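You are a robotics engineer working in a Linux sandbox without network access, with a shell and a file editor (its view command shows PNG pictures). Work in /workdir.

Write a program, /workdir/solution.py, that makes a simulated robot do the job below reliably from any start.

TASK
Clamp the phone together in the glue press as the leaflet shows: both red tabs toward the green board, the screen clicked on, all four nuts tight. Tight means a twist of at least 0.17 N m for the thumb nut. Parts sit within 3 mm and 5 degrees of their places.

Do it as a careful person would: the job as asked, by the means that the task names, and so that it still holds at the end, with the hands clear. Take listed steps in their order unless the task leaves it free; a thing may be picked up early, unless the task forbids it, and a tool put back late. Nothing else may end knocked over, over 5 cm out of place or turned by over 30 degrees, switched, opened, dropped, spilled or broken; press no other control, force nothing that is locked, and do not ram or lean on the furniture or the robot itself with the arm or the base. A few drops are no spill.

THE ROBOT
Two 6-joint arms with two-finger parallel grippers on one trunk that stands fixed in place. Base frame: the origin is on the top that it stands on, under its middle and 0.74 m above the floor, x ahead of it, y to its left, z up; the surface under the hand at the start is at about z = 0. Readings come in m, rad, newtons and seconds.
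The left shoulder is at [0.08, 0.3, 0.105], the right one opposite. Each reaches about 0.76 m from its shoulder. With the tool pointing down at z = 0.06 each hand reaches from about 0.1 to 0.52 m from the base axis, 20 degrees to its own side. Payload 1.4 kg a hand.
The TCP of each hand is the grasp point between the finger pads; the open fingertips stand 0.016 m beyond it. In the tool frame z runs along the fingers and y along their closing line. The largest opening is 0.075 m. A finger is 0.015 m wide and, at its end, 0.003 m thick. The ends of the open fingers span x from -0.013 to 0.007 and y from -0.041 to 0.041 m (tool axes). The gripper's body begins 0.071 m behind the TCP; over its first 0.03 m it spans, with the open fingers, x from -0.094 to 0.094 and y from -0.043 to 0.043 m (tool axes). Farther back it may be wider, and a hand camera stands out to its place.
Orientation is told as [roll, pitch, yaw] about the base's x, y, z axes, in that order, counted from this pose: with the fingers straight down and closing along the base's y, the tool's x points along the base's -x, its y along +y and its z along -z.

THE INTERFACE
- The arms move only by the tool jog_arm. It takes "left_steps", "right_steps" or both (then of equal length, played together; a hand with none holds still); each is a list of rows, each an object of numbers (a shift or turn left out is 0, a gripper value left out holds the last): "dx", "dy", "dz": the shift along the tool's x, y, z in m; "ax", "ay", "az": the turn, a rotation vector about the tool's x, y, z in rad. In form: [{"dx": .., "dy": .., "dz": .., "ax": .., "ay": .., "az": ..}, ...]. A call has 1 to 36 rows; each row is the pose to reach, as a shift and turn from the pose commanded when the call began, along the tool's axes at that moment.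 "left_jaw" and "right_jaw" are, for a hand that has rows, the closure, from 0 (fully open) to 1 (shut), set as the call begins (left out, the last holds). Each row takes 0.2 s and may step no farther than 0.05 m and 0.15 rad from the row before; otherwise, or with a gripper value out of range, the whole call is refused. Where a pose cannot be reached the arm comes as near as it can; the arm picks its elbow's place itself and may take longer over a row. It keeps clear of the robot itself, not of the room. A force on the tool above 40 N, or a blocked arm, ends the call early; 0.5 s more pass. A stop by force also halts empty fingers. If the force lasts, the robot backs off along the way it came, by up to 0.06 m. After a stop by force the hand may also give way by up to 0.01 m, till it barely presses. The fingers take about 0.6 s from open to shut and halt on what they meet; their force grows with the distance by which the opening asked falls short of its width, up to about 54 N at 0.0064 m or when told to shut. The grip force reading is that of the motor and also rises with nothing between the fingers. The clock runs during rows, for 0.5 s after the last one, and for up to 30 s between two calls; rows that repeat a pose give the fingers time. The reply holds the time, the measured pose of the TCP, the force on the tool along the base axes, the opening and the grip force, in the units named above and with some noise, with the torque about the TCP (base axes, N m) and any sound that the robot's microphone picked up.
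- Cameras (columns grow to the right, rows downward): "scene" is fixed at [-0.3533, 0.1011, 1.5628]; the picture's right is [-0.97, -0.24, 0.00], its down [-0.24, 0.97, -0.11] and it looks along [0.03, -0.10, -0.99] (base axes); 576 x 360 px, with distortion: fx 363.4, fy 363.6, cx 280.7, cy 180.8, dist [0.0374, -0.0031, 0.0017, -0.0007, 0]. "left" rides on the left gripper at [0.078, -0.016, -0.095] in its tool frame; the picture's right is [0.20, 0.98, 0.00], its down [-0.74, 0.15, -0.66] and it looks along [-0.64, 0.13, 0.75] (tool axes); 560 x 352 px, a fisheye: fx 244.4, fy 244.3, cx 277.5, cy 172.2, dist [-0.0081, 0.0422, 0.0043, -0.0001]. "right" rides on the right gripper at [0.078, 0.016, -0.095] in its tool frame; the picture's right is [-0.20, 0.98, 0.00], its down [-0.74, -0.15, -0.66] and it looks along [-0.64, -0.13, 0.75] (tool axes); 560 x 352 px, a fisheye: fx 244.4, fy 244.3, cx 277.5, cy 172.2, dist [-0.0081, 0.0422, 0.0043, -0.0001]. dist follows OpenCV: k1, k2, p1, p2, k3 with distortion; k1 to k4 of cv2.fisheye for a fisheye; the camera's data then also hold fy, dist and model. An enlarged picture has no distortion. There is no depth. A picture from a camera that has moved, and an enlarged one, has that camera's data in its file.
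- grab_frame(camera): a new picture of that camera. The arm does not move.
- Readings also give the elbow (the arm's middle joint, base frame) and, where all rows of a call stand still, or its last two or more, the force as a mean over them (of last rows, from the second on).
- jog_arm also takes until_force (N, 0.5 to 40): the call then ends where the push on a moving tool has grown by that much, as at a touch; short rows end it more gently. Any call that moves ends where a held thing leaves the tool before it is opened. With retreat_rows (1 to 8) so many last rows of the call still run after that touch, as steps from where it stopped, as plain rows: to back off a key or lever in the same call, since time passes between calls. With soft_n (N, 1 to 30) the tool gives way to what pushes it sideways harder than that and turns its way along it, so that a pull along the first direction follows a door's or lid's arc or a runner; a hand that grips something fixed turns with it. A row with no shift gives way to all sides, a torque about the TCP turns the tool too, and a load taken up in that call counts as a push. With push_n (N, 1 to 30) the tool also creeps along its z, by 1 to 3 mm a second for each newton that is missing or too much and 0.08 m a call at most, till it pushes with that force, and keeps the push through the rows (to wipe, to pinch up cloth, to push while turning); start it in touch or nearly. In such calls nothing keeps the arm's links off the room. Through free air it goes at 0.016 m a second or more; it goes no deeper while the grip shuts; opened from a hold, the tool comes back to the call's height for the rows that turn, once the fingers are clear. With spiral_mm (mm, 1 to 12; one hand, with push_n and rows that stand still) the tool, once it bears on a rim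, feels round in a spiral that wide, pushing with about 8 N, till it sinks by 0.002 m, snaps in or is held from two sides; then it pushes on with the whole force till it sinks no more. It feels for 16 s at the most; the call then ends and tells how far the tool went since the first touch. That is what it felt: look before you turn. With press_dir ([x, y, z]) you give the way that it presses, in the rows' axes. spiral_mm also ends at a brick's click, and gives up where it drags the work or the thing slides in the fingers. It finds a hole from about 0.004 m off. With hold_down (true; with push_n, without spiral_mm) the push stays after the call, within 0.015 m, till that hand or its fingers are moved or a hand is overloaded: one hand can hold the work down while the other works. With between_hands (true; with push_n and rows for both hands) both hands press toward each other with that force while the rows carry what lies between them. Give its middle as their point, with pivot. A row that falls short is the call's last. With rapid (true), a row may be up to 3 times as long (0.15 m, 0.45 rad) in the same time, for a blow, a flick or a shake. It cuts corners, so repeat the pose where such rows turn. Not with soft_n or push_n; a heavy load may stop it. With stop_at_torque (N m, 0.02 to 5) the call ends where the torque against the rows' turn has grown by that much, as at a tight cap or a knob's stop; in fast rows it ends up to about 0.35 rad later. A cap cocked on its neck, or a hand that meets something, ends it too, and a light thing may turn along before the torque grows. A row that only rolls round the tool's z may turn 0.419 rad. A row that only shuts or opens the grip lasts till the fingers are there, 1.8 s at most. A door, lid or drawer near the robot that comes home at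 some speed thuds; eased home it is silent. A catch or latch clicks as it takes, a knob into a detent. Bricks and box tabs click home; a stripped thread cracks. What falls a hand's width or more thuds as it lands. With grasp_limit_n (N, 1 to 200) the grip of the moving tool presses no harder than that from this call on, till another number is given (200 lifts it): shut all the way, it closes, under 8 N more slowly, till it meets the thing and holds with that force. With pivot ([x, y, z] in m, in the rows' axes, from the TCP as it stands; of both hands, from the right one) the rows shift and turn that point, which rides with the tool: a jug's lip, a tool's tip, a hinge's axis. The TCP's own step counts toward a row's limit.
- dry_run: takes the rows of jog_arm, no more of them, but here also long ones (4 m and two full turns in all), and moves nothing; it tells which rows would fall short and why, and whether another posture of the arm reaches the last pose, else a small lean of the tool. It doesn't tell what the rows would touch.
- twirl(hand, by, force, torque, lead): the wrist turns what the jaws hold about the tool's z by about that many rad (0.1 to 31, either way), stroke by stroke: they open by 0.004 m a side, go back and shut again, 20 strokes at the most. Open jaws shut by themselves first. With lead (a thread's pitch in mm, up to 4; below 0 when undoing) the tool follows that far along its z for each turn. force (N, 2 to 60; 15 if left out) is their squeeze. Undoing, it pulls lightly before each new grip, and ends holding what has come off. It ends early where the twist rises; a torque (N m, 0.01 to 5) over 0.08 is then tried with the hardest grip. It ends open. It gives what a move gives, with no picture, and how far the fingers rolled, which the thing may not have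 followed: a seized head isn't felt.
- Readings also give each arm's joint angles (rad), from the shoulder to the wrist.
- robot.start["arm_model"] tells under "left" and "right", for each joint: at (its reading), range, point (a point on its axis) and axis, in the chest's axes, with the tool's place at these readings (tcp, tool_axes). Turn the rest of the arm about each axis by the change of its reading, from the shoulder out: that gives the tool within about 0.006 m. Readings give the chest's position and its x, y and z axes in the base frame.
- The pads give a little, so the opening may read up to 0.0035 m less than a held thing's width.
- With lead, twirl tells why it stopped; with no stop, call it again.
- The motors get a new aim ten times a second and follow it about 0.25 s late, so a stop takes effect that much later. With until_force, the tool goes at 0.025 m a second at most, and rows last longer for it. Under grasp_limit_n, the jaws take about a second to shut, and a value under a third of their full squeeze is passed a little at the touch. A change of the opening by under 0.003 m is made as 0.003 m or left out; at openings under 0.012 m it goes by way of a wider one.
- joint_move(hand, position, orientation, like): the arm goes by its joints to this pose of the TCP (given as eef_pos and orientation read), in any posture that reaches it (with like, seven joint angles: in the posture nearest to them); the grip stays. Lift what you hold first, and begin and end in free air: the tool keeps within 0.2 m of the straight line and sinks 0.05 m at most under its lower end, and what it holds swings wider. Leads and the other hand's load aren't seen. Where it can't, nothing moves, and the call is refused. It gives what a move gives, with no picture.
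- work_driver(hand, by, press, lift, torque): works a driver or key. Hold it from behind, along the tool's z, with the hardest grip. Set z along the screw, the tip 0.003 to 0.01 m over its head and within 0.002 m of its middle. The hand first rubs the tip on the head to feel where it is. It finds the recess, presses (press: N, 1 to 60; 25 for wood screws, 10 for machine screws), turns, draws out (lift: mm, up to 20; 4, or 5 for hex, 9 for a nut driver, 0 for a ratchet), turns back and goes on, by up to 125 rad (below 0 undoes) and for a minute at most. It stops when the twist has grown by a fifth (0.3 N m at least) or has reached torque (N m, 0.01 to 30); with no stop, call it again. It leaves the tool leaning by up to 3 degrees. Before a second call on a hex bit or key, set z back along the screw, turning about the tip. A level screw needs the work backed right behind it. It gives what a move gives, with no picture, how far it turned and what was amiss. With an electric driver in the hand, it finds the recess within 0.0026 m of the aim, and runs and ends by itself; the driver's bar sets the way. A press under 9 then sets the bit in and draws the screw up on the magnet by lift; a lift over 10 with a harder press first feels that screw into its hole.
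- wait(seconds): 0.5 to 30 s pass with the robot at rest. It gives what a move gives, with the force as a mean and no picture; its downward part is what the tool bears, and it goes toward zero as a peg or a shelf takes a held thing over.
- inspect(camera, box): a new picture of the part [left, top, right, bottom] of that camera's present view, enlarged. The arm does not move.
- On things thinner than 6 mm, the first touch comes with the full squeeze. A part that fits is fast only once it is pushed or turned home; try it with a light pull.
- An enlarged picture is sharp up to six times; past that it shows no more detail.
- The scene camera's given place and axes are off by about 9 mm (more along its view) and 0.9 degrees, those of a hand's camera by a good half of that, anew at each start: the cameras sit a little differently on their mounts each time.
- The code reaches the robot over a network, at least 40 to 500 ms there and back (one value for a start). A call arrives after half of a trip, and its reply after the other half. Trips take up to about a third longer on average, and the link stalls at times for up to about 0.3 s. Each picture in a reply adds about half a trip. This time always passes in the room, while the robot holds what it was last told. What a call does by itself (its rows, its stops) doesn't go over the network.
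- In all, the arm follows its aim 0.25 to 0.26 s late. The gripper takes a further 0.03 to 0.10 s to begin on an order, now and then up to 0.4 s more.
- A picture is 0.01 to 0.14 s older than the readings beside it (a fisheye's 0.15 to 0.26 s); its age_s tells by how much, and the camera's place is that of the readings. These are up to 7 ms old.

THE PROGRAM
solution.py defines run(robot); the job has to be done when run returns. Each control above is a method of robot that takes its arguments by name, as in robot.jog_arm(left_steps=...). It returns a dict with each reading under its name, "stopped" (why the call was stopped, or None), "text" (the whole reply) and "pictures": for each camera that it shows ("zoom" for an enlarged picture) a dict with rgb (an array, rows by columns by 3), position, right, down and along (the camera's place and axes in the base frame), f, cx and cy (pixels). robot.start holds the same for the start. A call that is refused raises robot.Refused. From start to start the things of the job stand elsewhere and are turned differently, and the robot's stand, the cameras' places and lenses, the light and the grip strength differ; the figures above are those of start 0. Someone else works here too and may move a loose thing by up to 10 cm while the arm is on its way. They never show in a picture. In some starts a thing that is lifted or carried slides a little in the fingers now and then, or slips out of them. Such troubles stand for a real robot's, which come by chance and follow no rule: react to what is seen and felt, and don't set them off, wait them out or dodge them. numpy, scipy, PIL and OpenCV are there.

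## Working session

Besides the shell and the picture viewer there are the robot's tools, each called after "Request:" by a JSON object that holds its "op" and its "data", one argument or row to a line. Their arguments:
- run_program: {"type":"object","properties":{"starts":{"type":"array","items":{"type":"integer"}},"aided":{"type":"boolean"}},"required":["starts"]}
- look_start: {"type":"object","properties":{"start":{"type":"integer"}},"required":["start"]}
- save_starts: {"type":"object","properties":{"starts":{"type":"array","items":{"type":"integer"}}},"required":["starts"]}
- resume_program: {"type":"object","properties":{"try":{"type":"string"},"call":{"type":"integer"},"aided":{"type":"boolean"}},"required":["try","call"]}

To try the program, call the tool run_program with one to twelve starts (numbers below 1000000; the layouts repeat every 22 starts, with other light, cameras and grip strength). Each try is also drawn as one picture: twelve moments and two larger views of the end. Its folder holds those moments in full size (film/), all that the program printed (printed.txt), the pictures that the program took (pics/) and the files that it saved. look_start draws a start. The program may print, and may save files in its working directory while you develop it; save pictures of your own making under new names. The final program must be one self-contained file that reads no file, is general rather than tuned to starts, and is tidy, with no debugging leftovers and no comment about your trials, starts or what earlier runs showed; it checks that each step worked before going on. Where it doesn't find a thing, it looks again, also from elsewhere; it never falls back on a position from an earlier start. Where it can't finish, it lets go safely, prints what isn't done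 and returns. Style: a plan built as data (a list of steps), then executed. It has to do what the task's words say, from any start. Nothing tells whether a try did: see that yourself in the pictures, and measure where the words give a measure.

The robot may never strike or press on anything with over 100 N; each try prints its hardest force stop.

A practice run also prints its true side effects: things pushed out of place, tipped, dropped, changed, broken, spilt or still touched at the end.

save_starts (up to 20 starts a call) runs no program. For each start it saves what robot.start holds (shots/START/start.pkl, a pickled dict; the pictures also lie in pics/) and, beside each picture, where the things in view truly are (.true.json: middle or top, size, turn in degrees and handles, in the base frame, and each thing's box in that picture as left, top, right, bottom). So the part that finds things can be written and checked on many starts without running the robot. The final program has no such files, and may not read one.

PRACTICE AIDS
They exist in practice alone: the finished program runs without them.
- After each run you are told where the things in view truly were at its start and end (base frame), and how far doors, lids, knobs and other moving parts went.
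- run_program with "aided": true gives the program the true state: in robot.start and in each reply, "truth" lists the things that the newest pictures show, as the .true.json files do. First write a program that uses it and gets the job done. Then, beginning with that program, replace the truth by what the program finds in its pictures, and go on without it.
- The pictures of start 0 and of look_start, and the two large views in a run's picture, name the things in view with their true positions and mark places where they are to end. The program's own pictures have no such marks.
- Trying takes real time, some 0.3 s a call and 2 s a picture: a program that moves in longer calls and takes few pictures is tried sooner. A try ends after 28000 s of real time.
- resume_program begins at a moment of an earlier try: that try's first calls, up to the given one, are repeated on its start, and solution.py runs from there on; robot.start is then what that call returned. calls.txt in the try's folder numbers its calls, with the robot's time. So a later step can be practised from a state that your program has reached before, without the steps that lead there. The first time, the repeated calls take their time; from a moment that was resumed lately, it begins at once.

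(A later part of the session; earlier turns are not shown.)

```bash
cd /workdir; cat dev/p5_bench.py
```

```text
# ---------------------------------------------------------------- the bench: what lies where

CRUISE, CELL = 0.082, 0.003
TRUNK = Model([prism(circle(84, -30, sides=12), 0, 600, "black"), prism(circle(110, -30, sides=12), 0, 30, "black"),
               *(prism(circle(90, 60, y, sides=12), 0, 130, "black") for y in (300, -300)),
               *(prism(rectangle(72, 200, 60, y), 0, 20, "black") for y in (300, -300))], 8.0)
MAST = np.array([[-0.03, 0, 0], [-0.03, 0, 0.6]])
# Balls around the gripper's body, its camera and its fingers, that the robot keeps off itself.
HAND_BALLS = np.array([[-44, -30, -80, 60], [-44, 30, -80, 60], [78, 0, -95, 26], [0, -25, 0, 30], [0, 25, 0, 30]]) * MM
BALL_RADII = np.r_[[0.075] * 3, HAND_BALLS[:, 3]]
WALL = Model([prism(rectangle(3000, 200, y=200), 0, 900, "grey", "none")])


class Thing:
    """A part and its pose, with the merit of the picture that gave it. Once in its place, it is done."""

    def __init__(self, kind, pose, merit=0.0):
        self.kind, self.pose, self.merit, self.done = kind, pose, merit, False
        self.trusted = False

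    def clearance(self, model, pose):
        return clearance(model, pose, self.kind.model, self.pose)

    def covers(self, point, margin):
        """Whether the point lies over or under its patch of colour."""
        point, patch = carry(inverse(self.pose), point)[:2], self.kind.patch[:, :2]
        return np.all((point > patch.min(0) - margin) & (point < patch.max(0) + margin))

    def lies_under(self, others):
        """Whether one of the others that are done hides its patch of colour."""
        above = [(other.kind.model, other.pose) for other in others if other.done and other.kind is not self.kind]
        return np.isfinite(first_hits(frame(carry(self.pose, self.kind.spot)), np.zeros((1, 2)), above)[0][0])

    def rivals(self, other):
        """Whether the two claim the same patch of colour, or the same room."""
        for first, second in ((self, other), (other, self)):
            if first.kind.colours[0] == second.kind.colours[0] and first.covers(carry(second.pose, second.kind.spot), 0.006):
                return True
        return self.kind is other.kind and self.clearance(other.kind.model, other.pose) < -3 * MM


class Bench:
    """Both arms, and what is known about the things on the table."""

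    def __init__(self, robot):
        self.robot, self.sounds = robot, []
        self.arms = [Arm(robot, hand, self.sounds) for hand in HANDS]
        self.press, self.leaflet, self.ready = None, None, False
        self.things, self.missing, self.prints = [], [], {}
        self.cells = table_grid(CELL)
        self.bare, self.watched = np.zeros(len(self.cells), bool), np.zeros(len(self.cells), bool)

    def scene(self, *left_out):
        """All that is known to be on the table or in a hand, as (model, pose) pairs."""
        for arm in self.arms:
            if arm.load:
                arm.load.pose = arm.tool() @ arm.grip
        return [(thing.kind.model, thing.pose) for thing in (self.press, self.leaflet, *self.things)
                if thing not in left_out]

    def loose(self, kind=None):
        held = [arm.load for arm in self.arms]
        return [thing for thing in self.things if not thing.done and thing not in held and kind in (None, thing.kind)]

    # Getting about

    def room(self, arm, joints):
        return min(self.outer_room(arm, joints), self.inner_room(arm, joints))

    def outer_room(self, arm, joints):
        """How far the hand and its load surely keep from the tall things."""
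        other, doubt = self.other(arm), 0 if self.ready else 0.015 if arm.sightings else 0.045
        tall = [(TRUNK, np.eye(4), 0), (hand_model(round(WIDEST / MM)), other.tool(other.idle()), 0),
                (LEAFLET.model, self.leaflet.pose, doubt), (WALL, self.leaflet.pose, doubt)]
        return min(clearance(*part, model, pose) - less for part in arm.body(joints) for model, pose, less in tall)

    def inner_room(self, arm, joints):
        """About how far the arm is from where the robot would halt it, to keep it off itself."""
        other = self.other(arm)
        (points, balls), (other_points, other_balls) = bones(arm, joints), bones(other, other.idle())
        gaps = [off_line(balls, *MAST) - 0.043, (norm(balls[:, None] - other_balls) - BALL_RADII).min(1) + 0.025]
        for foot, shoulder, elbow in (points[:3], other_points[:3]):
            gaps += [off_line(balls, foot * [1, 1, 0], foot) - 0.058, off_line(balls, shoulder, elbow) - 0.05]
        return min(np.min(gaps - BALL_RADII), off_line(np.linspace(points[2], points[3], 8), *MAST).min() - 0.075)

    def other(self, arm):
        return self.arms[arm is self.arms[0]]

    def aloft(self, arm, joints, height=CRUISE):
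        """The joint angles that lift the hand straight up until all of it is at that height."""
        for _ in range(3):
            lack = height - min(carry(pose, model.corners)[:, 2].min() for model, pose in arm.body(joints))
            if lack < MM:
                break
            joints = arm.nearest(raised(arm.tool(joints), lack), joints)
        return joints

    def route(self, arm, goal):
        """Joint angles that lead up, across and down to the goal."""
        if norm(gap(arm.tool(goal), arm.tool()) * [1, 1, 0, 0.05, 0.05, 0.05]) < 0.008:
            return between(arm, arm.joints, goal, 0.02)
        first, last = self.aloft(arm, arm.joints), self.aloft(arm, goal)
        return straight(arm, arm.joints, first) + self.crossing(arm, first, last) + straight(arm, last, goal)

    def crossing(self, arm, first, last):
        """The first way between these joint angles that keeps clear of the tall things, or else the roomiest."""
        wanted = np.clip(min(self.room(arm, first), self.room(arm, last)) - 2 * MM, 0.005 if self.ready else 0.02, 0.02)
        best = np.inf, None
        for corners in detours(arm, first, last):
            path = [self.aloft(arm, joints) for a, b in zip(corners, corners[1:]) for joints in between(arm, a, b)]
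            lack = sum(max(0, wanted - self.room(arm, joints)) ** 2 for joints in path)
            if lack < 0.8 * best[0]:
                best = lack, path
            if not lack:
                break
        return best[1]

    def travel(self, arm, goal, **options):
        """Takes the hand to these joint angles, with the other arm out of the way."""
        self.park(self.other(arm))
        self.drive(arm, goal, **options)

    def drive(self, arm, goal, **options):
        arm.parked = False
        if options and self.aloft(arm, arm.joints) is not arm.joints:
            self.drive(arm, self.aloft(arm, arm.joints, CRUISE + 4 * MM))
        for tolerance in (0.012, 0.018):
            if not arm.trace([arm.joints] + self.route(arm, goal), **options):
                arm.rise(0.02)
                break
            if norm(gap(arm.tool(goal), arm.tool()) * LEVER) < tolerance:
                return
            arm.relax()
        raise Trouble(f"the {arm.hand} arm did not get through")

    def allows(self, arm, tool):
        """Whether the robot would let the arm come to this pose of the tool, and to those right around it."""
        goal = arm.nearest(tool)
        if self.inner_room(arm, goal) > 0.025:
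            return True
        self.park(self.other(arm))
        path = self.route(arm, goal)
        around = [arm.nearest(flat(1.5 * MM * x, 1.5 * MM * y) @ tool, goal) for x, y in SIGNS]
        return (min(self.outer_room(arm, joints) for joints in path) > min(3 * MM, self.outer_room(arm, arm.joints) - MM)
                and arm.would_follow(path[::-(len(path) // 30 + 1)][::-1] + around))

    def find_berths(self):
        """Finds how far each arm, drawn in, has room to swing outward."""
        for arm in self.arms:
            poses = [arm.rest(swing) for swing in np.linspace(-0.4, 1, 8)]
            free = list(itertools.takewhile(lambda joints: self.room(arm, joints) > 0.025, poses))
            arm.berth = (free or poses[:1])[-1]

    def park(self, arm):
        if not arm.parked:
            self.drive(arm, arm.berth, **arm.jaw(WIDEST))
            arm.parked = True

    def viewpoints(self, arm, point, distances=(0.24,)):
        """Joint angles from which the hand's camera sees the point, clear of the fingers."""
        camera = inverse(arm.fingers)
        sight = camera[:3, :3] @ [0, -np.sin(0.3), np.cos(0.3)]
        for distance, turn, lean, roll in itertools.product(distances, (0, 0.7, -0.7, 1.4, -1.4), (0.1, 0.35, 0.6),
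                                                            (0, 0.3, -0.3)):
            axes = (rotation((0, 0, arm.azimuth(point))) @ rotation((roll, -lean, 0)) @ rotation((0, 0, turn)) @ DOWN)
            pose = frame(point - axes @ (camera[:3, 3] + distance * sight), axes)
            joints = arm.solve(pose) if (axes @ sight)[2] < -0.6 else None
            if joints is not None and self.aloft(arm, joints) is joints and self.room(arm, joints) > 0.03:
                yield joints

    # Getting to know the press and the arms

    def survey(self):
        """Finds the press, learns both arms' errors from it, and notes the parts that showed meanwhile."""
        if self.press is None:
            self.find_press()
        for arm in sorted(self.arms, key=lambda arm: arm.side * self.press.pose[1, 3]):
            if not arm.first_views:
                self.find_berths()
                self.calibrate(arm)
        self.anchor()
        self.notice(*self.first_views())
        self.find_berths()
        for arm in self.arms:
            arm.first_views = []
        self.ready = True

    def find_press(self):
        """Finds the press in the scene camera. Till the leaflet is measured, the hands shun the space behind it."""
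        picture = self.robot.start["pictures"]["scene"]
        camera, balance = camera_pose(picture), colour_balance(picture)
        whole = View(picture, camera, balance)
        fits = detect(whole, PRESS, (), 0)
        for y in (0.0, 0.2, -0.2):
            if not fits:
                pixels = whole.project(np.array([[x, y + side, 0] for x in (0.05, 0.5) for side in (0.2, -0.2)]))
                box = np.clip(np.r_[pixels.min(0), pixels.max(0)], 0, np.tile(whole.size, 2))
                picture = self.robot.inspect(camera="scene", box=[int(edge) for edge in box])["pictures"]["zoom"]
                fits = detect(View(picture, camera, balance), PRESS, (), 0)
        if not fits:
            raise Trouble("the press is not to be seen")
        pose, yaw = fits[0].pose, yaw_of(fits[0].pose)
        self.press = Thing(PRESS, flat(*pose[:2, 3], 0, yaw if np.sin(yaw) < 0 else yaw + np.pi))
        self.leaflet = Thing(LEAFLET, self.press.pose @ flat(y=0.34))

    def sight_press(self, arm, views):
        """Fits the press in a hand's pictures from one place, and learns from it. Returns its pose as they show it."""
        spread, scene = [2 * MM] * 3 + [0.012] * 3, self.scene(self.press)
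        fit = max((fit_pose(views, PRESS.model, self.press.pose, spread, scene, (reach, reach // 2, 5, 3, 2))
                   for reach in (8, 22)), key=lambda fit: fit.weight)
        say('  press', round(fit.support, 2), fit.count, mm(gap(fit.pose, self.press.pose)), 'f', round(views[0].f))
        if fit.support < 0.6 or fit.count < 60:
            return None
        relative = inverse(views[0].pose) @ fit.pose
        arm.learn(fit.pose, fit.information, self.press.pose)
        for view in views:
            view.pose = arm.camera()
        return arm.camera() @ relative

    def spot_press(self, view):
        """Fits the press in a picture from a hand whose place is only roughly known. None if it doesn't show."""
        fits = []
        for shift in sorted(itertools.product(0.025 * np.arange(-2, 3), repeat=2), key=norm):
            fits.append(fit_pose([view], PRESS.model, flat(*shift) @ self.press.pose, [0.02] * 3 + [0.06] * 3, (),
                                 (30, 20, 14, 9, 5, 3, 2)))
            if fits[-1].support > 0.8 and fits[-1].count > 200:
                break
        best = max(fits, key=lambda fit: fit.count * fit.support)
        return best if best.support > 0.72 and best.count > 200 else None

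    def calibrate(self, arm):
        """Looks at the press from several sides, to learn the arm's errors and where its fingers are."""
        views, visited = [], []
        for _ in range(10):
            choices = list(self.viewpoints(arm, self.press.pose[:3, 3], (0.22, 0.28)))
            if not choices:
                raise Trouble(f"the {arm.hand} camera has no room over the press")
            if not visited:
                goal = min(choices, key=lambda joints: norm(joints - arm.joints))
            else:
                goal = max(choices, key=lambda joints: norm((np.array(visited) - joints) * [1, 2, 2, 2, 2, 0.6]).min()
                           - 0.1 * np.abs(joints - arm.joints).max())
            self.travel(arm, goal)
            visited.append(goal)
            view = arm.look()
            views.append((arm.joints, view))
            fit = self.spot_press(view)
            if fit:
                say('  press', round(fit.support, 2), fit.count, mm(gap(fit.pose, self.press.pose)))
                arm.learn(fit.pose, fit.information, self.press.pose)
            if min(len(arm.sightings), len(views)) >= 7:
                break
        else:
            raise Trouble(f"the {arm.hand} camera does not find the press")
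        arm.find_fingers([view for _, view in views])
        arm.first_views = views
        self.find_leaflet()
        say(arm.hand, 'errors', arm.errors.round(3), 'fingers', mm(gap(arm.true_mount @ arm.fingers, np.eye(4))), 'res', np.std([mm(gap(self.press.pose, arm.camera(q) @ r)) for q, r, w in arm.sightings], 0).round(2))

    def first_views(self):
        """The pictures that the arms have learned from, placed by all that they have learned."""
        for arm in self.arms:
            arm.relearn(self.press.pose)
            for joints, view in arm.first_views:
                view.pose, view.riders = arm.camera(joints), [(hand_model(round(WIDEST / MM)), arm.fingers)]
        return [view for arm in self.arms for _, view in arm.first_views]

    def anchor(self):
        """Moves the press and the leaflet so that, on the whole, the shoulders and the hands are where they are read."""
        shoulders = [(carry(arm.base, arm.points[0]), arm.points[0]) for arm in self.arms]
        hands = [(arm.tool(joints)[:3, 3], arm.chain(joints)[0][:3, 3]) for arm in self.arms for joints, _ in arm.first_views]
        seen, read = np.array(shoulders * 4 + hands)[..., :2].swapaxes(0, 1)
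        turn = nearest_rotation((read - read.mean(0)).T @ (seen - seen.mean(0)))
        for thing in (self.press, self.leaflet):
            thing.pose = flat(*read.mean(0), 0, yaw_of(turn)) @ flat(*-seen.mean(0)) @ thing.pose
        say('anchor', mm(gap(self.press.pose, np.eye(4))))

    def find_leaflet(self):
        views, spread = self.first_views(), [0.04, 0.04, 0.002, 0.003, 0.003, 0.06]
        fits = [fit_pose(views, LEAFLET.model, self.leaflet.pose @ flat(x, y), spread, (), (24, 14, 8, 4, 2))
                for x in (-0.08, -0.04, 0, 0.04, 0.08) for y in (-0.05, -0.025, 0, 0.025)]
        best = max(fits, key=lambda fit: fit.count)
        say('leaflet', best.count, round(best.support, 2), mm(gap(inverse(self.press.pose) @ best.pose, np.eye(4))))
        if best.support > 0.45:
            self.leaflet.pose = best.pose

    # Finding the parts

    def notice(self, *views):
        """Brings the loose things, and the map of bare table, up to date with these whole pictures."""
        loose = self.loose()
        settled = [thing for thing in self.things if thing not in loose]
        buried = [thing for thing in settled if thing.lies_under(settled)]
        claims, sure = [], list(settled)
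        for thing in loose:
            plain = [view for view in views if plainly_shows(view, thing.kind, thing.pose, self.scene(thing))]
            fits = filter(None, [refit(view, thing.kind, thing.pose, self.scene(thing), 4 * MM, 0.05) for view in plain])
            best = max(fits, key=lambda fit: fit.merit, default=None)
            if best and (best.merit > 0.5 * thing.merit or not alike(thing.kind, best.pose, thing.pose, 0.008, 0.15)):
                thing.pose, thing.merit = best.pose, best.merit
            if best or not plain:
                claims.append(thing)
            if best and best.support > 0.85 and best.merit > 25:
                thing.trusted = True
                sure.append(thing)
        for view in views:
            for kind in STOCK:
                if sum(thing.kind is kind for thing in sure) < STOCK[kind]:
                    explained = functools.partial(self.explained, without(buried, sure), kind)
                    claims += [Thing(kind, fit.pose, fit.merit) for fit in detect(view, kind, self.scene(*loose), skip=explained)]
        self.things = settled
        for claim in sorted(claims, key=lambda thing: -thing.merit * (1.3 if thing in loose else 1)):
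            if (sum(thing.kind is claim.kind for thing in self.things) < STOCK[claim.kind]
                    and (claim in loose or claim.merit > 8) and not any(map(claim.rivals, without(buried, self.things)))):
                self.things.append(claim)
        for thing in loose:
            if thing not in self.things:
                self.miss(thing)
        for thing in self.loose():
            if thing not in loose:
                self.missing = without([lost for lost in self.missing if lost.kind is thing.kind][:1], self.missing)
        for view in views:
            self.map_table(view)
        say('things', *('\n     %-14s %s merit %.0f%s' % (t.kind.name, mm(gap(t.pose, np.eye(4))).round(), t.merit, '' if t in loose else ' NEW') for t in self.loose() if t not in loose), 'GONE', [t.kind.name for t in loose if t not in self.things])

    def sharpen(self, view, thing, fit):
        """Refines a close fit of the thing by its print, if that is known."""
        if fit and thing.kind in self.prints:
            self.prints[thing.kind].sharpen(view, fit, self.scene(thing))
        return fit

    def learn_print(self, view, thing, fit):
        """Learns the battery's print from a close fit of it, unless it is known about as well."""
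        if thing.kind is BATTERY:
            new = Print(view, BATTERY.model, fit, self.scene(thing))
            old = self.prints.setdefault(BATTERY, new)
            if (new.sound, new.merit) > (old.sound, 1.5 * old.merit):
                self.prints[BATTERY] = new

    def knows_well(self, kind):
        return kind not in self.prints or self.prints[kind].sound

    def miss(self, thing):
        """Notes that a thing is no longer where it was."""
        self.things = without([thing], self.things)
        if thing.trusted:
            self.missing.append(thing)
            self.watched[norm(self.cells - thing.pose[:3, 3]) < 0.2] = False

    def explained(self, sure, kind, point):
        """Whether the kind's colour at this point belongs to the leaflet's print or to one of the sure things."""
        x, y, _ = carry(inverse(self.leaflet.pose), point)
        return (y > LEAFLET.model.low[1] + 0.005 and (abs(x) < 0.25 or y > 0.05)
                or any(thing.kind.colours[0] == kind.colours[0] and thing.covers(point, 0.012) for thing in sure))

    def map_table(self, view):
        pixels = view.project(self.cells)
        index = np.flatnonzero(view.shows(pixels) & (unit(view.pose[:3, 3] - self.cells)[:, 2] > 0.6))
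        for part in np.array_split(index, len(index) // 20000 + 1) if len(index) else ():
            bare = sample(view.shade("table"), pixels[None, part])[0] > 0.5
            self.bare[part[bare]] = self.watched[part[bare]] = True

    def search(self, origin, found, looks):
        """Looks over the table until found() is true: at the least watched places, and near the origin, first."""
        spots = [np.array([x, y, 0]) for x in (0.03, 0.17, 0.31, 0.45) for y in np.linspace(-0.45, 0.45, 7)]
        spots = [origin * [1, 1, 0]] + [spot for spot in spots if TRUNK.distance(spot[None] + 0.01)[0] > 0.02]
        near = [norm(self.cells - spot) < 0.1 for spot in spots]
        for _ in range(looks):
            if found():
                return
            lack = np.array([1 - self.watched[cells].sum() / max(cells.sum(), 1) for cells in near])
            if lack.max() < 0.1:
                self.watched[:] = False
            best = np.argmax(lack - 0.8 * norm(spots - spots[0]) - (lack < 0.1))
            self.watched |= near[best]
            self.look_at(spots[best])

    def find(self, kind):
        """Looks for what has gone missing, and for a loose thing of this kind if none is known."""
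        for thing in list(self.missing):
            self.search(thing.pose[:3, 3], lambda: thing not in self.missing, 4)
        self.missing = []
        self.search(self.press.pose[:3, 3], lambda: self.loose(kind), 14)
        if not self.loose(kind):
            raise Trouble(f"no {kind.name} is to be seen")

    def look_at(self, point):
        """Takes a whole picture of the table around the point, from as straight above as may be."""
        for arm in sorted(self.arms, key=lambda arm: norm(point - arm.points[0]) + 0.1 * arm.parked):
            choices = list(self.viewpoints(arm, point))
            if choices:
                self.travel(arm, min(choices, key=lambda joints: norm(arm.camera(joints)[:2, 3] - point[:2])
                                     + 0.03 * norm(joints - arm.joints) + 0.04 * random.random()), **arm.jaw(WIDEST))
                return self.notice(arm.look())


def without(some, things):
    return [thing for thing in things if thing not in some]


def bones(arm, joints):
    """The places of the arm's joints, and the middles of the balls around its wrist and hand."""
    tool, points, _ = arm.skeleton(joints)
    return points, np.vstack([points[3:], carry(tool, HAND_BALLS[:, :3])])


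def detours(arm, first, last):
    """Corners of ways between these joint angles: direct, drawn in or reaching out, with the hand turned early or late."""
    def outward(joints):
        return np.r_[arm.tool(joints)[:2, 3] - arm.points[0, :2], 0]

    def moved(joints, radius):
        return arm.nearest(frame(unit(outward(joints)) * radius - outward(joints)) @ arm.tool(joints), joints)

    yield first, last
    farthest = max(norm(outward(first)), norm(outward(last)))
    swings = []
    for radius in (0.32, 0.24, 0.19, farthest + 0.03, farthest + 0.07):
        swings.append((moved(first, radius), moved(last, radius)))
        yield first, *swings[-1], last
    for start, end in [(first, last), *swings]:
        yield first, start, np.r_[start[:5], end[5]], end, last
        yield first, start, np.r_[end[:5], start[5]], end, last


def between(arm, start, end, stride=0.04):
    """Joint angles on the direct way from start to end, a row apart; without the start."""
    step = gap(arm.tool(end), arm.tool(start))
    turn = max(np.abs(end - start).max(), norm(step[3:]))
    count = int(max(norm(step[:3]) / stride, abs(end - start)[0] / 0.11, turn / 0.13)) + 1
    return [start + (end - start) * (k + 1) / count for k in range(count)]


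def straight(arm, start, end):
    """Joint angles that keep the tool on the straight line from start to end; without the start."""
    if start is end:
        return []
    origin, step, path = arm.tool(start), gap(arm.tool(end), arm.tool(start)), between(arm, start, end, 0.02)
    return [arm.nearest(nudged(origin, step * (k + 1) / len(path)), joints) for k, joints in enumerate(path)]
```

```bash
cd /workdir; cat dev/p4_arm.py dev/p6_grasp.py
```

```text
# ---------------------------------------------------------------- one arm

JOINTS = [0, 1, 3, 4, 5, 6]
FRICTION = np.array([0.002, 0.0045, 0.003, 0.007, 0.01, 0.008])
SHAKE = np.array([0.008, 0.012, 0.012, 0.026, 0.03, 0.03])
# Joint offsets, joint gains, the arm's base and the camera's mount.
ERROR_SPREAD = np.r_[[0.03] * 6, [0.01] * 6, 0.03, 0.03, 0.001, 0.002, 0.002, 0.015, 0.006, 0.006, 0.009, [0.012] * 3]
SIGHTING_NOISE = np.diag(np.square([0.0005] * 3 + [0.003] * 3))
WIDEST, TOUCH, STIFFNESS = 0.075, 14.0, 2000.0
ROW_KEYS = ("dx", "dy", "dz", "ax", "ay", "az")


class Arm:
    """An arm's kinematics, the errors of its readings, and its plain moves.

    Joint angles are always readings. chain gives the pose that is read with them; camera and tool
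    give the true poses, as far as the errors are known.
    """

    def __init__(self, robot, hand, sounds):
        start, model = robot.start, robot.start["arm_model"][hand]
        chest = np.array(start["chest position"])
        self.robot, self.hand, self.side = robot, hand, 1 if hand == "left" else -1
        self.points, self.axes = np.array(model["point"])[JOINTS] + chest, unit(np.array(model["axis"])[JOINTS])
        self.home = np.array(model["at"])[JOINTS]
        self.lowest, self.highest = (np.array(model["range"])[JOINTS] + [0.04, -0.04]).T
        self.lowest[2] = 0.6
        self.tcp = frame(model["tcp"] + chest, nearest_rotation(np.array(model["tool_axes"]).T))
        self.sounds, self.drag = sounds, [0.06]
        self.read(start)
        self.command = self.chain(self.joints)[0]
        self.mount = inverse(self.command) @ camera_pose(start["pictures"][hand])
        self.fingers = inverse(self.mount)
        self.balance = colour_balance(start["pictures"][hand])
        self.sightings, self.first_views = [], []
        self.berth, self.parked = self.rest(0.5), False
        self.load, self.grip, self.first_grip = None, None, None
        self.spread = ERROR_SPREAD.copy()
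        self.set_errors(np.zeros(len(ERROR_SPREAD)))

    # Kinematics

    def skeleton(self, joints):
        """The pose that is read at these joint angles, and the places and axes of the joints."""
        turned, shift, points, axes = np.eye(3), np.zeros(3), np.zeros((6, 3)), np.zeros((6, 3))
        for k, change in enumerate(joints - self.home):
            points[k], axes[k] = turned @ self.points[k] + shift, turned @ self.axes[k]
            turned = turned @ rotation(self.axes[k] * change)
            shift = points[k] - turned @ self.points[k]
        return frame(shift, turned) @ self.tcp, points, axes

    def chain(self, joints):
        """The pose that is read at these joint angles, and its slope by each of them."""
        pose, points, axes = self.skeleton(joints)
        (a, b, c), (x, y, z) = axes.T, (pose[:3, 3] - points).T
        return pose, np.array([b * z - c * y, c * x - a * z, a * y - b * x, a, b, c])

    def set_errors(self, errors):
        self.errors = errors
        self.base, self.true_mount = nudged(np.eye(4), errors[12:18]), self.mount @ nudged(np.eye(4), errors[18:])

    def flange(self, joints):
        pose, slopes = self.chain(joints + self.errors[:6] + self.errors[6:12] * (joints - self.home))
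        return self.base @ pose, slopes

    def camera(self, joints=None):
        return self.flange(self.joints if joints is None else joints)[0] @ self.true_mount

    def tool(self, joints=None):
        return self.camera(joints) @ self.fingers

    def rest(self, swing):
        """The joint angles of the arm drawn in, and swung outward by that angle."""
        return np.array([swing * self.side * self.axes[0, 2], 0.1, 1.85, 1.45, np.pi / 2, 0])

    def idle(self):
        """The joint angles at which it stands while the other arm works."""
        return self.joints if self.parked else self.berth

    def spare(self, joints):
        """How far the joints are from the ends of their ranges."""
        return np.minimum(joints - self.lowest, self.highest - joints).min()

    def azimuth(self, point):
        return np.arctan2(*(point - self.points[0])[1::-1])

    def nearest(self, goal, seed=None):
        """The joint angles that bring the tool as near to the pose as their ranges allow."""
        if seed is None:
            azimuth = self.azimuth(goal[:3, 3] - 0.044 * goal[:3, 0])
            roll = wrapped(yaw_of(goal[:3, :3] @ DOWN) - azimuth)
            seed = np.array([azimuth * self.axes[0, 2], 0.5, 1.4, 1.2, np.pi / 2, roll * self.axes[5, 2]])
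        joints, to_tool = np.clip(seed, self.lowest, self.highest), self.true_mount @ self.fingers
        for _ in range(16):
            flange, slopes = self.flange(joints)
            miss, slopes = gap(goal, flange @ to_tool) * LEVER, slopes * LEVER[:, None]
            for _ in range(3):
                step = np.linalg.solve(slopes.T @ slopes + 1e-6 * np.eye(6), slopes.T @ miss)
                held = (joints <= self.lowest) & (step < -1e-9) | (joints >= self.highest) & (step > 1e-9)
                if not held.any():
                    break
                slopes[:, held] = 0
            joints = np.clip(joints + step / max(1, np.abs(step).max() / 0.4), self.lowest, self.highest)
            if np.abs(step).max() < 2e-4:
                break
        return joints

    def solve(self, goal, seed=None):
        """The joint angles for a true pose of the tool, or None where it is out of reach."""
        joints = self.nearest(goal, seed)
        return joints if norm(gap(goal, self.tool(joints)) * LEVER) < 0.15 * MM else None

    def learn(self, seen, information, press):
        """Refines the errors from a fit of the press, made with the camera where it is believed to be."""
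        weight = np.linalg.inv(4 * np.linalg.inv(information + np.eye(6)) + SIGHTING_NOISE)
        self.sightings.append((self.joints, inverse(self.camera()) @ seen, weight))
        self.relearn(press)

    def relearn(self, press):
        for _ in range(3):
            normal, pull = np.diag(self.spread ** -2.0), -self.errors / self.spread ** 2
            for joints, relative, weight in self.sightings:
                flange, slopes = self.flange(joints)
                camera = flange @ self.true_mount
                seen = camera @ relative
                slopes = moving_with(seen[:3, 3], flange) @ slopes
                slopes = np.hstack([slopes, slopes * (joints - self.home), moving_with(seen[:3, 3], self.base),
                                    moving_with(seen[:3, 3], camera) @ np.kron(np.eye(2), camera[:3, :3])])
                miss = gap(press, seen)
                weight = weight / max(1, miss @ weight @ miss / 20)
                normal, pull = normal + slopes.T @ weight @ slopes, pull + slopes.T @ weight @ miss
            self.set_errors(self.errors + np.linalg.solve(normal, pull))

    # Readings and pictures

    def read(self, reply):
        """Takes the joint angles from a reply, sharpened by its finer reading of the pose."""
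        self.reply, self.opening = reply, reply[self.hand + "_gripper_width"]
        self.listen(reply)
        joints = np.array(reply[self.hand + "_joint angles"])[JOINTS]
        axes = Rotation.from_euler("xyz", reply[self.hand + "_orientation"]).as_matrix() @ DOWN
        pose, slopes = self.chain(joints)
        trust = np.array([8, 8, 8, 0.7, 0.7, 0.7])
        miss, slopes = gap(frame(reply[self.hand + "_eef_pos"], axes), pose) * trust, slopes * trust[:, None]
        self.joints = joints + np.linalg.solve(slopes.T @ slopes + np.eye(6), slopes.T @ miss)

    def listen(self, reply):
        self.sounds += re.findall("snap|pop|crack", str(reply.get("heard")))
        return reply

    def twist(self):
        """The torque against a clockwise turn of the upright hand, with the wrist's own drag in it."""
        return self.reply[self.hand + "_ft_torque"][2]

    def holds(self):
        return -5 * MM < self.opening - self.load.kind.span(self.grip) < 4 * MM

    def look(self, points=None):
        """A picture from this hand: all that it sees, or enlarged around the points."""
        riders = [(hand_model(round(self.opening / MM)), self.fingers)]
        if points is None:
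            picture = self.listen(self.robot.grab_frame(camera=self.hand))["pictures"][self.hand]
            return View(picture, self.camera(), self.balance, riders)
        whole = View(self.robot.start["pictures"][self.hand], self.camera())
        local = carry(inverse(whole.pose), points)
        plane = np.clip(local[:, :2] / np.maximum(local[:, 2:], 1e-3), -1.0, 1.0)
        middle, half = (plane.max(0) + plane.min(0)) / 2, max(0.3, np.ptp(plane, axis=0).max() / 2 * 1.06)
        low, high = whole.pixels(middle + np.array([[-half, 0], [half, 0]]))
        row = np.clip((low[1] + high[1]) / 2, 8, whole.size[1] - 8)
        box = np.clip([low[0], row - 8, high[0], row + 8], 0, np.tile(whole.size, 2))
        reply = self.listen(self.robot.inspect(camera=self.hand, box=[int(round(edge)) for edge in box]))
        return View(reply["pictures"]["zoom"], self.camera(), self.balance, riders)

    def find_fingers(self, views):
        """Fits the open fingertips, which stand still in the pictures while the background changes."""
        tips = hand_model(round(self.opening / MM), tips_only=True)
        bright = np.percentile([view.image for view in views], 85, axis=0)
        camera = frame(self.true_mount[:3, 3], self.mount[:3, :3])
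        still = View({**self.robot.start["pictures"][self.hand], "rgb": bright}, camera)
        spread = [8 * MM] * 3 + [0.006] * 3
        fits = [fit_pose([still], tips, frame(np.multiply(shift, 8 * MM)), spread, (), (12, 8, 5, 3, 2), np.eye(4))
                for shift in itertools.product((0, 1, -1), repeat=3)]
        best = max(fits, key=lambda fit: fit.count)
        if best.support < 0.6:
            raise Trouble(f"the {self.hand} camera does not show its fingers")
        self.fingers = inverse(camera) @ best.pose
        sharp = self.look(carry(self.tool(), tips.corners))
        sharp.pose, sharp.riders = camera, ()
        self.fingers = inverse(camera) @ fit_pose([still, sharp], tips, best.pose, spread, (), (5, 3, 2), np.eye(4)).pose
        self.mount = frame(inverse(self.fingers)[:3, 3], self.mount[:3, :3])
        self.spread[18:21], self.errors[18:21] = MM, 0

    def body(self, joints=None):
        """The hand and what it holds, as (model, pose) pairs."""
        tool = self.tool(joints)
        held = [(self.load.kind.model, tool @ self.grip)] if self.load else []
        return [(hand_model(round(self.opening / MM)), tool)] + held

    # Moves

    def steps(self, poses):
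        """The rows that command these poses, as a call's argument."""
        steps = [gap(inverse(self.command) @ pose, np.eye(4)).round(7) for pose in poses]
        return {self.hand + "_steps": [dict(zip(ROW_KEYS, map(float, step))) for step in steps]}

    def would_follow(self, path):
        """Whether the robot, which keeps clear of itself, says that it would follow these joint angles."""
        with contextlib.suppress(self.robot.Refused):
            return "fall short" not in self.robot.dry_run(**self.steps([self.chain(joints)[0] for joints in path]))["text"]
        return True

    def jog(self, poses, **options):
        """Commands each of these poses for a row. Returns whether no stop ended that."""
        self.read(self.robot.jog_arm(**self.steps(poses), **options))
        self.command, stopped = poses[-1], self.reply["stopped"]
        if stopped or "out of reach" in self.reply["text"]:
            say('  STOP', self.reply[self.hand + '_contact_force'], self.reply[self.hand + '_ft_torque'], self.opening)
            self.relax()
        return not stopped

    def play(self, path, **options):
        """Commands each of these joint angles for a row. Returns whether no stop ended that."""
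        poses = [self.chain(joints)[0] for joints in path]
        rows = []
        for before, pose in zip([self.command] + poses, poses):
            step = gap(pose, before)
            count = int(max(norm(step[:3]) / 0.047, norm(step[3:]) / 0.145) / (3 if "rapid" in options else 1)) + 1
            rows += [nudged(before, step * (k + 1) / count) for k in range(count)]
        for first in range(0, len(rows), 36):
            free = self.jog(rows[first:first + 36], **options)
            if self.load and not self.holds():
                raise Trouble(f"the {self.load.kind.name} is not in the fingers")
            if not free:
                return False
        return True

    def relax(self):
        """Commands the pose in which the arm stands. That ends any push, and makes the command known again."""
        self.command = self.chain(self.joints)[0]
        with contextlib.suppress(self.robot.Refused):
            self.read(self.robot.joint_move(hand=self.hand, position=self.reply[self.hand + "_eef_pos"],
                                            orientation=self.reply[self.hand + "_orientation"],
                                            like=self.reply[self.hand + "_joint angles"]))

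    def push(self, force):
        """Presses straight down with that force for a while."""
        down = self.tool()[:3, :3].T @ (0, 0, -1)
        self.jog([self.command] * 14, push_n=force, press_dir=down.tolist())
        say('  push', force, self.reply[self.hand + '_contact_force'])
        self.relax()

    def jaw(self, opening, **options):
        return {self.hand + "_jaw": float(np.clip(1 - opening / WIDEST, 0, 1)), **options}

    def lead(self, goal, start=None):
        """The command that brings each joint from start to the goal in spite of its friction."""
        return goal + FRICTION * np.clip((goal - (self.joints if start is None else start)) / 0.002, -1, 1)

    def trace(self, path, rest=3, **options):
        """Goes from the first of these joint angles through the others, and rests some rows at the last."""
        commands = [self.lead(b, a) for a, b in zip(path, path[1:])]
        return self.play(commands + commands[-1:] * rest, **options)

    def feel_round(self, goal, radius=3.5 * MM):
        """Circles about joint angles that lie a little deeper than the hand can go, so that its load finds its guides."""
        shares = np.linspace(0.2, 1, 31)
        shifts = [flat(yaw=8 * np.pi * share)[:3, 0] * share * radius for share in shares]
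        self.trace([self.joints, goal, *(self.nearest(frame(shift) @ self.tool(goal), goal) for shift in shifts), goal])

    def glide(self, goal, stride=3 * MM, **options):
        """Goes slowly and straight to these joint angles. Returns the tool's remaining gap to them."""
        count = int(norm(gap(self.tool(goal), self.tool()) * LEVER) / stride) + 1
        end = self.lead(goal)
        self.play([end + (self.joints - goal) * (count - k - 1) / count for k in range(count)] + [end] * 2, **options)
        return gap(self.tool(goal), self.tool())

    def reach(self, goal, stride=3 * MM, tolerance=2 * MM):
        """Glides until it touches something. The joints' friction can feel like that, so it goes on while it gains."""
        miss = gap(self.tool(goal), self.tool())
        for _ in range(3):
            before, miss = norm(miss[:3]), self.glide(goal, stride, until_force=TOUCH)
            if norm(miss[:3]) < tolerance or norm(miss[:3]) > before - MM:
                break
        return miss

    def get_down(self, tool, kind):
        """Lowers the open fingers beside a thing of that kind, to this pose of the tool."""
        miss = self.reach(self.nearest(tool, self.joints), 4 * MM)
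        say('  down', mm(miss), self.reply[self.hand + '_contact_force'])
        if miss[2] < -3 * MM or norm(miss[:2]) > 5 * MM:
            raise Trouble(f"the fingers did not get down beside the {kind.name}")

    def rise(self, height):
        self.glide(self.nearest(raised(self.tool(), height), self.joints), 5 * MM)

    def shift_jaws(self, opening, **options):
        """Opens or shuts the fingers while the arm holds its command."""
        self.jog([self.command] * 2, **self.jaw(opening, **options))

    def settle(self, goal, shake=SHAKE, tolerance=0.6 * MM, tries=3):
        """Comes to rest at these joint angles, with a dying shake that frees the joints' friction."""
        swings = [goal + shake * size * (-1) ** k for k, size in enumerate(np.linspace(1, 0.28, 6))]
        for _ in range(tries):
            if not self.play([joints for joints in swings for _ in range(2)] + [goal] * 3):
                raise Trouble("the hand met something")
            miss = gap(self.chain(goal)[0], self.chain(self.joints)[0])
            size = norm(miss * LEVER)
            self.command = nudged(self.command, -miss * 0.3)
            if size < tolerance:
                return


# ---------------------------------------------------------------- choosing a grasp

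RELEASE = 6 * MM
NEAR, SNUG = 6 * MM, 1.2 * MM


@functools.lru_cache(maxsize=None)
def holds(kind):
    """Ways to hold a kind of thing, cheapest first: (cost, the tool's pose in the thing's frame, the grip).

    The grip is the thing's pose in the tool's frame once the fingers have squared it up.
    """
    count = 16 if kind.round_grip else 4 if kind.length < WIDEST - RELEASE else 2
    spins = np.arange(count) * 2 * np.pi / count
    slides = (0,) if kind.round_grip else (0, 0.006, -0.006, 0.013, -0.013)
    rolls = (0, 0.14, -0.14) if kind.width < 0.025 else (0,)
    found = []
    for spin, slide, pitch, roll in itertools.product(spins, slides, np.radians([0, 9, -9, 18, -18, 28, -28, 38, -38]), rolls):
        def tool(lean):
            axes = rotation((0, 0, spin)) @ rotation((lean, 0, 0)) @ rotation((0, pitch, 0)) @ DOWN
            height = kind.tips + 5 * MM * abs(np.sin(pitch)) + (kind.width / 2 + NEAR) * abs(np.sin(lean))
            return frame(carry(flat(yaw=spin), (slide, 0, height)) - TIP * MM * axes[:, 2], axes)

        span = kind.span(tool(0))
        if clearance(hand_model(round(span / MM) + 10), tool(roll), kind.model, np.eye(4)) > SNUG:
            cost = 2.5 * abs(pitch) + 50 * abs(slide) + 9 * abs(roll) + 1.5 * (span > kind.width)
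            found.append((cost, tool(roll), inverse(tool(0))))
    return sorted(found, key=lambda hold: hold[0])


class Stance:
    """How one arm comes down to a pose of its tool: at what cost, and which loose things hinder it."""

    def __init__(self, cost, hindrances, opening):
        self.cost, self.hindrances, self.opening = cost, hindrances, opening


class Grasp:
    """One way to take a thing and bring it to a goal."""

    def __init__(self, arm, thing, hold, grip, goal, take, put, cost):
        self.arm, self.thing, self.hold, self.grip, self.goal = arm, thing, hold, grip, goal
        self.opening, self.hindrances = take.opening, take.hindrances + put.hindrances
        self.cost = cost + take.cost + put.cost


class Planner:
    """Finds grasps that are within reach and keep the hand clear of everything else."""

    def __init__(self, bench):
        self.bench, self.failures, self.barred, self.known, self.loyalty = bench, [], [], {}, 0.4

    def stance(self, arm, tool, thing, openings):
        """The best Stance for this pose of the tool with one of these openings, or None."""
        key = arm, thing, (tool.round(4) + 0.0).tobytes(), *openings
            self.known[key] = self.find_stance(arm, tool, thing, openings)
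        if self.known[key] and any(other is arm and norm(gap(tool, pose) * LEVER) < 2.5 * MM for other, pose in self.barred):
            return None

    def vetted(self, grasp):
        """Whether the robot allows both ends of the grasp. An end that it doesn't allow is barred from then on."""
        for tool in (grasp.thing.pose @ grasp.hold, grasp.goal @ inverse(grasp.grip)):
            if not self.bench.allows(grasp.arm, tool):
                say('  barred', grasp.arm.hand, mm(gap(tool, frame(axes=DOWN))).round(), round(self.bench.inner_room(grasp.arm, grasp.arm.nearest(tool)) / MM))
                self.barred.append((grasp.arm, tool))
                return False
        return True

    def find_stance(self, arm, tool, thing, openings, rise=0.035):
        bench = self.bench
        joints = arm.solve(tool) if norm(tool[:2, 3] - arm.points[0, :2]) < 0.62 else None
        above = None if joints is None else arm.solve(raised(tool, rise), joints)
        if above is None:
            return None
        spare = min(arm.spare(joints), arm.spare(above))
        outer, inner = np.min([(bench.outer_room(arm, q), bench.inner_room(arm, q))
                               for q in (joints, above, bench.aloft(arm, above))], axis=0)
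        if spare < 0.03 or outer < 5 * MM or inner < -0.015:
            return None
        others = [other for other in (bench.press, *bench.things)
                  if other is not thing and norm(other.pose[:3, 3] - tool[:3, 3]) < other.kind.model.radius + 0.16]
        options = []
        for order, opening in enumerate(openings):
            hand = hand_model(round(opening / MM))
            gaps = [min(other.clearance(hand, raised(tool, lift)) for lift in (2.5 * MM, 0.012)) for other in others]
            close = [other for other, size in zip(others, gaps) if size < SNUG]
            if all(other in bench.loose() for other in close):
                cost = (0.4 * order + 10 * len(close) + 300 * max(0, NEAR - min(gaps, default=1)) + 4 * self.clutter(tool, opening)
                        + 8 * max(0, 0.15 - spare) + 100 * max(0, 0.025 - min(outer, inner)))
                options.append(Stance(cost, close, opening))
        return min(options, key=lambda option: option.cost, default=None)

    def clutter(self, tool, opening):
        """The share of the ground under low fingertips that has not been seen bare."""
        if carry(tool, (0, 0, TIP * MM))[2] > 0.009:
            return 0.0
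        tips = carry(tool, [(0, side * (opening / 2 + 2 * MM), TIP * MM) for side in (1, -1)])
        under = [norm(self.bench.cells[:, :2] - tip[:2]) < 6 * MM for tip in tips]
        return max(1 - self.bench.bare[cells].mean() if cells.any() else 0 for cells in under)

    def taking(self, arm, thing, pose, hold):
        openings = [min(WIDEST, thing.kind.span(hold) + spare) for spare in (0.014, 0.007)]
        return self.stance(arm, pose @ hold, thing, openings)

    def putting(self, arm, thing, goal, grip):
        return self.stance(arm, goal @ inverse(grip), thing, [thing.kind.span(grip) + RELEASE])

    def handicap(self, arm, thing, hold):
        """What it costs to change arms, and to repeat a grasp that has failed."""
        repeats = sum(kind is thing.kind and hand is arm and norm(gap(thing.pose @ hold, tool) * LEVER) < 0.01
                      for kind, hand, tool in self.failures)
        return self.loyalty * arm.parked + 1.5 * repeats

    def direct(self, thing, goals, suits=lambda arm, goal, grip: True):
        """The cheapest Grasp that brings the thing to one of the goals, or None."""
        best = None
        for (cost, hold, grip), arm in itertools.product(holds(thing.kind), self.bench.arms):
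            cost += self.handicap(arm, thing, hold)
            if best and cost >= best.cost or not any(suits(arm, goal, grip) for goal in goals):
                continue
            take = self.taking(arm, thing, thing.pose, hold)
            for goal in goals if take and not (best and cost + take.cost >= best.cost) else ():
                put = suits(arm, goal, grip) and self.putting(arm, thing, goal, grip)
                if put and (best is None or cost + take.cost + put.cost < best.cost):
                    best = Grasp(arm, thing, hold, grip, goal, take, put, cost)
                if put and put.cost < 0.01:
                    break
        return best

    def free_spots(self, thing):
        """Level poses for the thing on bare table, clear of all else, the nearest to the press first."""
        bench, model = self.bench, thing.kind.model
        covered = bench.cells[~bench.bare]
        covered = covered[model.distance(carry(inverse(thing.pose), covered + (0, 0, thing.pose[2, 3] + MM))) > 0.004]
        middle = (bench.press.pose[:3, 3] + (0.26, 0, 0)) / 2
        for point in sorted(table_grid(0.03), key=lambda point: norm(point - middle)):
            nearby = covered[norm(covered - point) < model.radius + 0.015]
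            for yaw in np.arange(8 if thing.kind.symmetry else 1) * np.pi / 4 if point[0] > 0.08 else ():
                pose = flat(*point, yaw)
                inside = model.distance(carry(inverse(pose), nearby + (0, 0, MM))) < 0.01 if len(nearby) else []
                if np.sum(inside) < 4 and all(clearance(model, pose, *other) > 0.014 for other in bench.scene(thing)):
                    yield pose

    def relay(self, thing, goals=(), suits=lambda arm, goal, grip: True):
        """A Grasp that sets the thing down on a free spot, from where it can be brought to one of the goals."""
        best, count = None, 0
        for spot in itertools.islice(self.free_spots(thing), 120):
            first = self.direct(thing, self.turns(thing.kind, spot))
            start, thing.pose = thing.pose, spot
            second = first and goals and self.direct(thing, goals, suits)
            thing.pose = start
            if first and (second or not goals):
                cost, count = first.cost + (second.cost if goals else 0), count + 1
                if best is None or cost < best[0]:
                    best = cost, first
                if cost < 2 + 0.5 * count:
                    break

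    def resting_place(self, arm):
        """A free spot on which the arm can set down what it holds."""
        self.known = {}
        for spot in itertools.islice(self.free_spots(arm.load), 200):
            for pose in self.turns(arm.load.kind, spot):
                put = self.putting(arm, arm.load, pose, arm.grip)
                if put and put.cost < 2:
                    return pose
        raise Trouble(f"there is no room to set the {arm.load.kind.name} down")

    @staticmethod
    def turns(kind, pose):
        """The poses in which the thing would sit the same."""
        count = kind.symmetry or 16
        return [pose @ flat(yaw=2 * np.pi * k / count) for k in range(count)]
```

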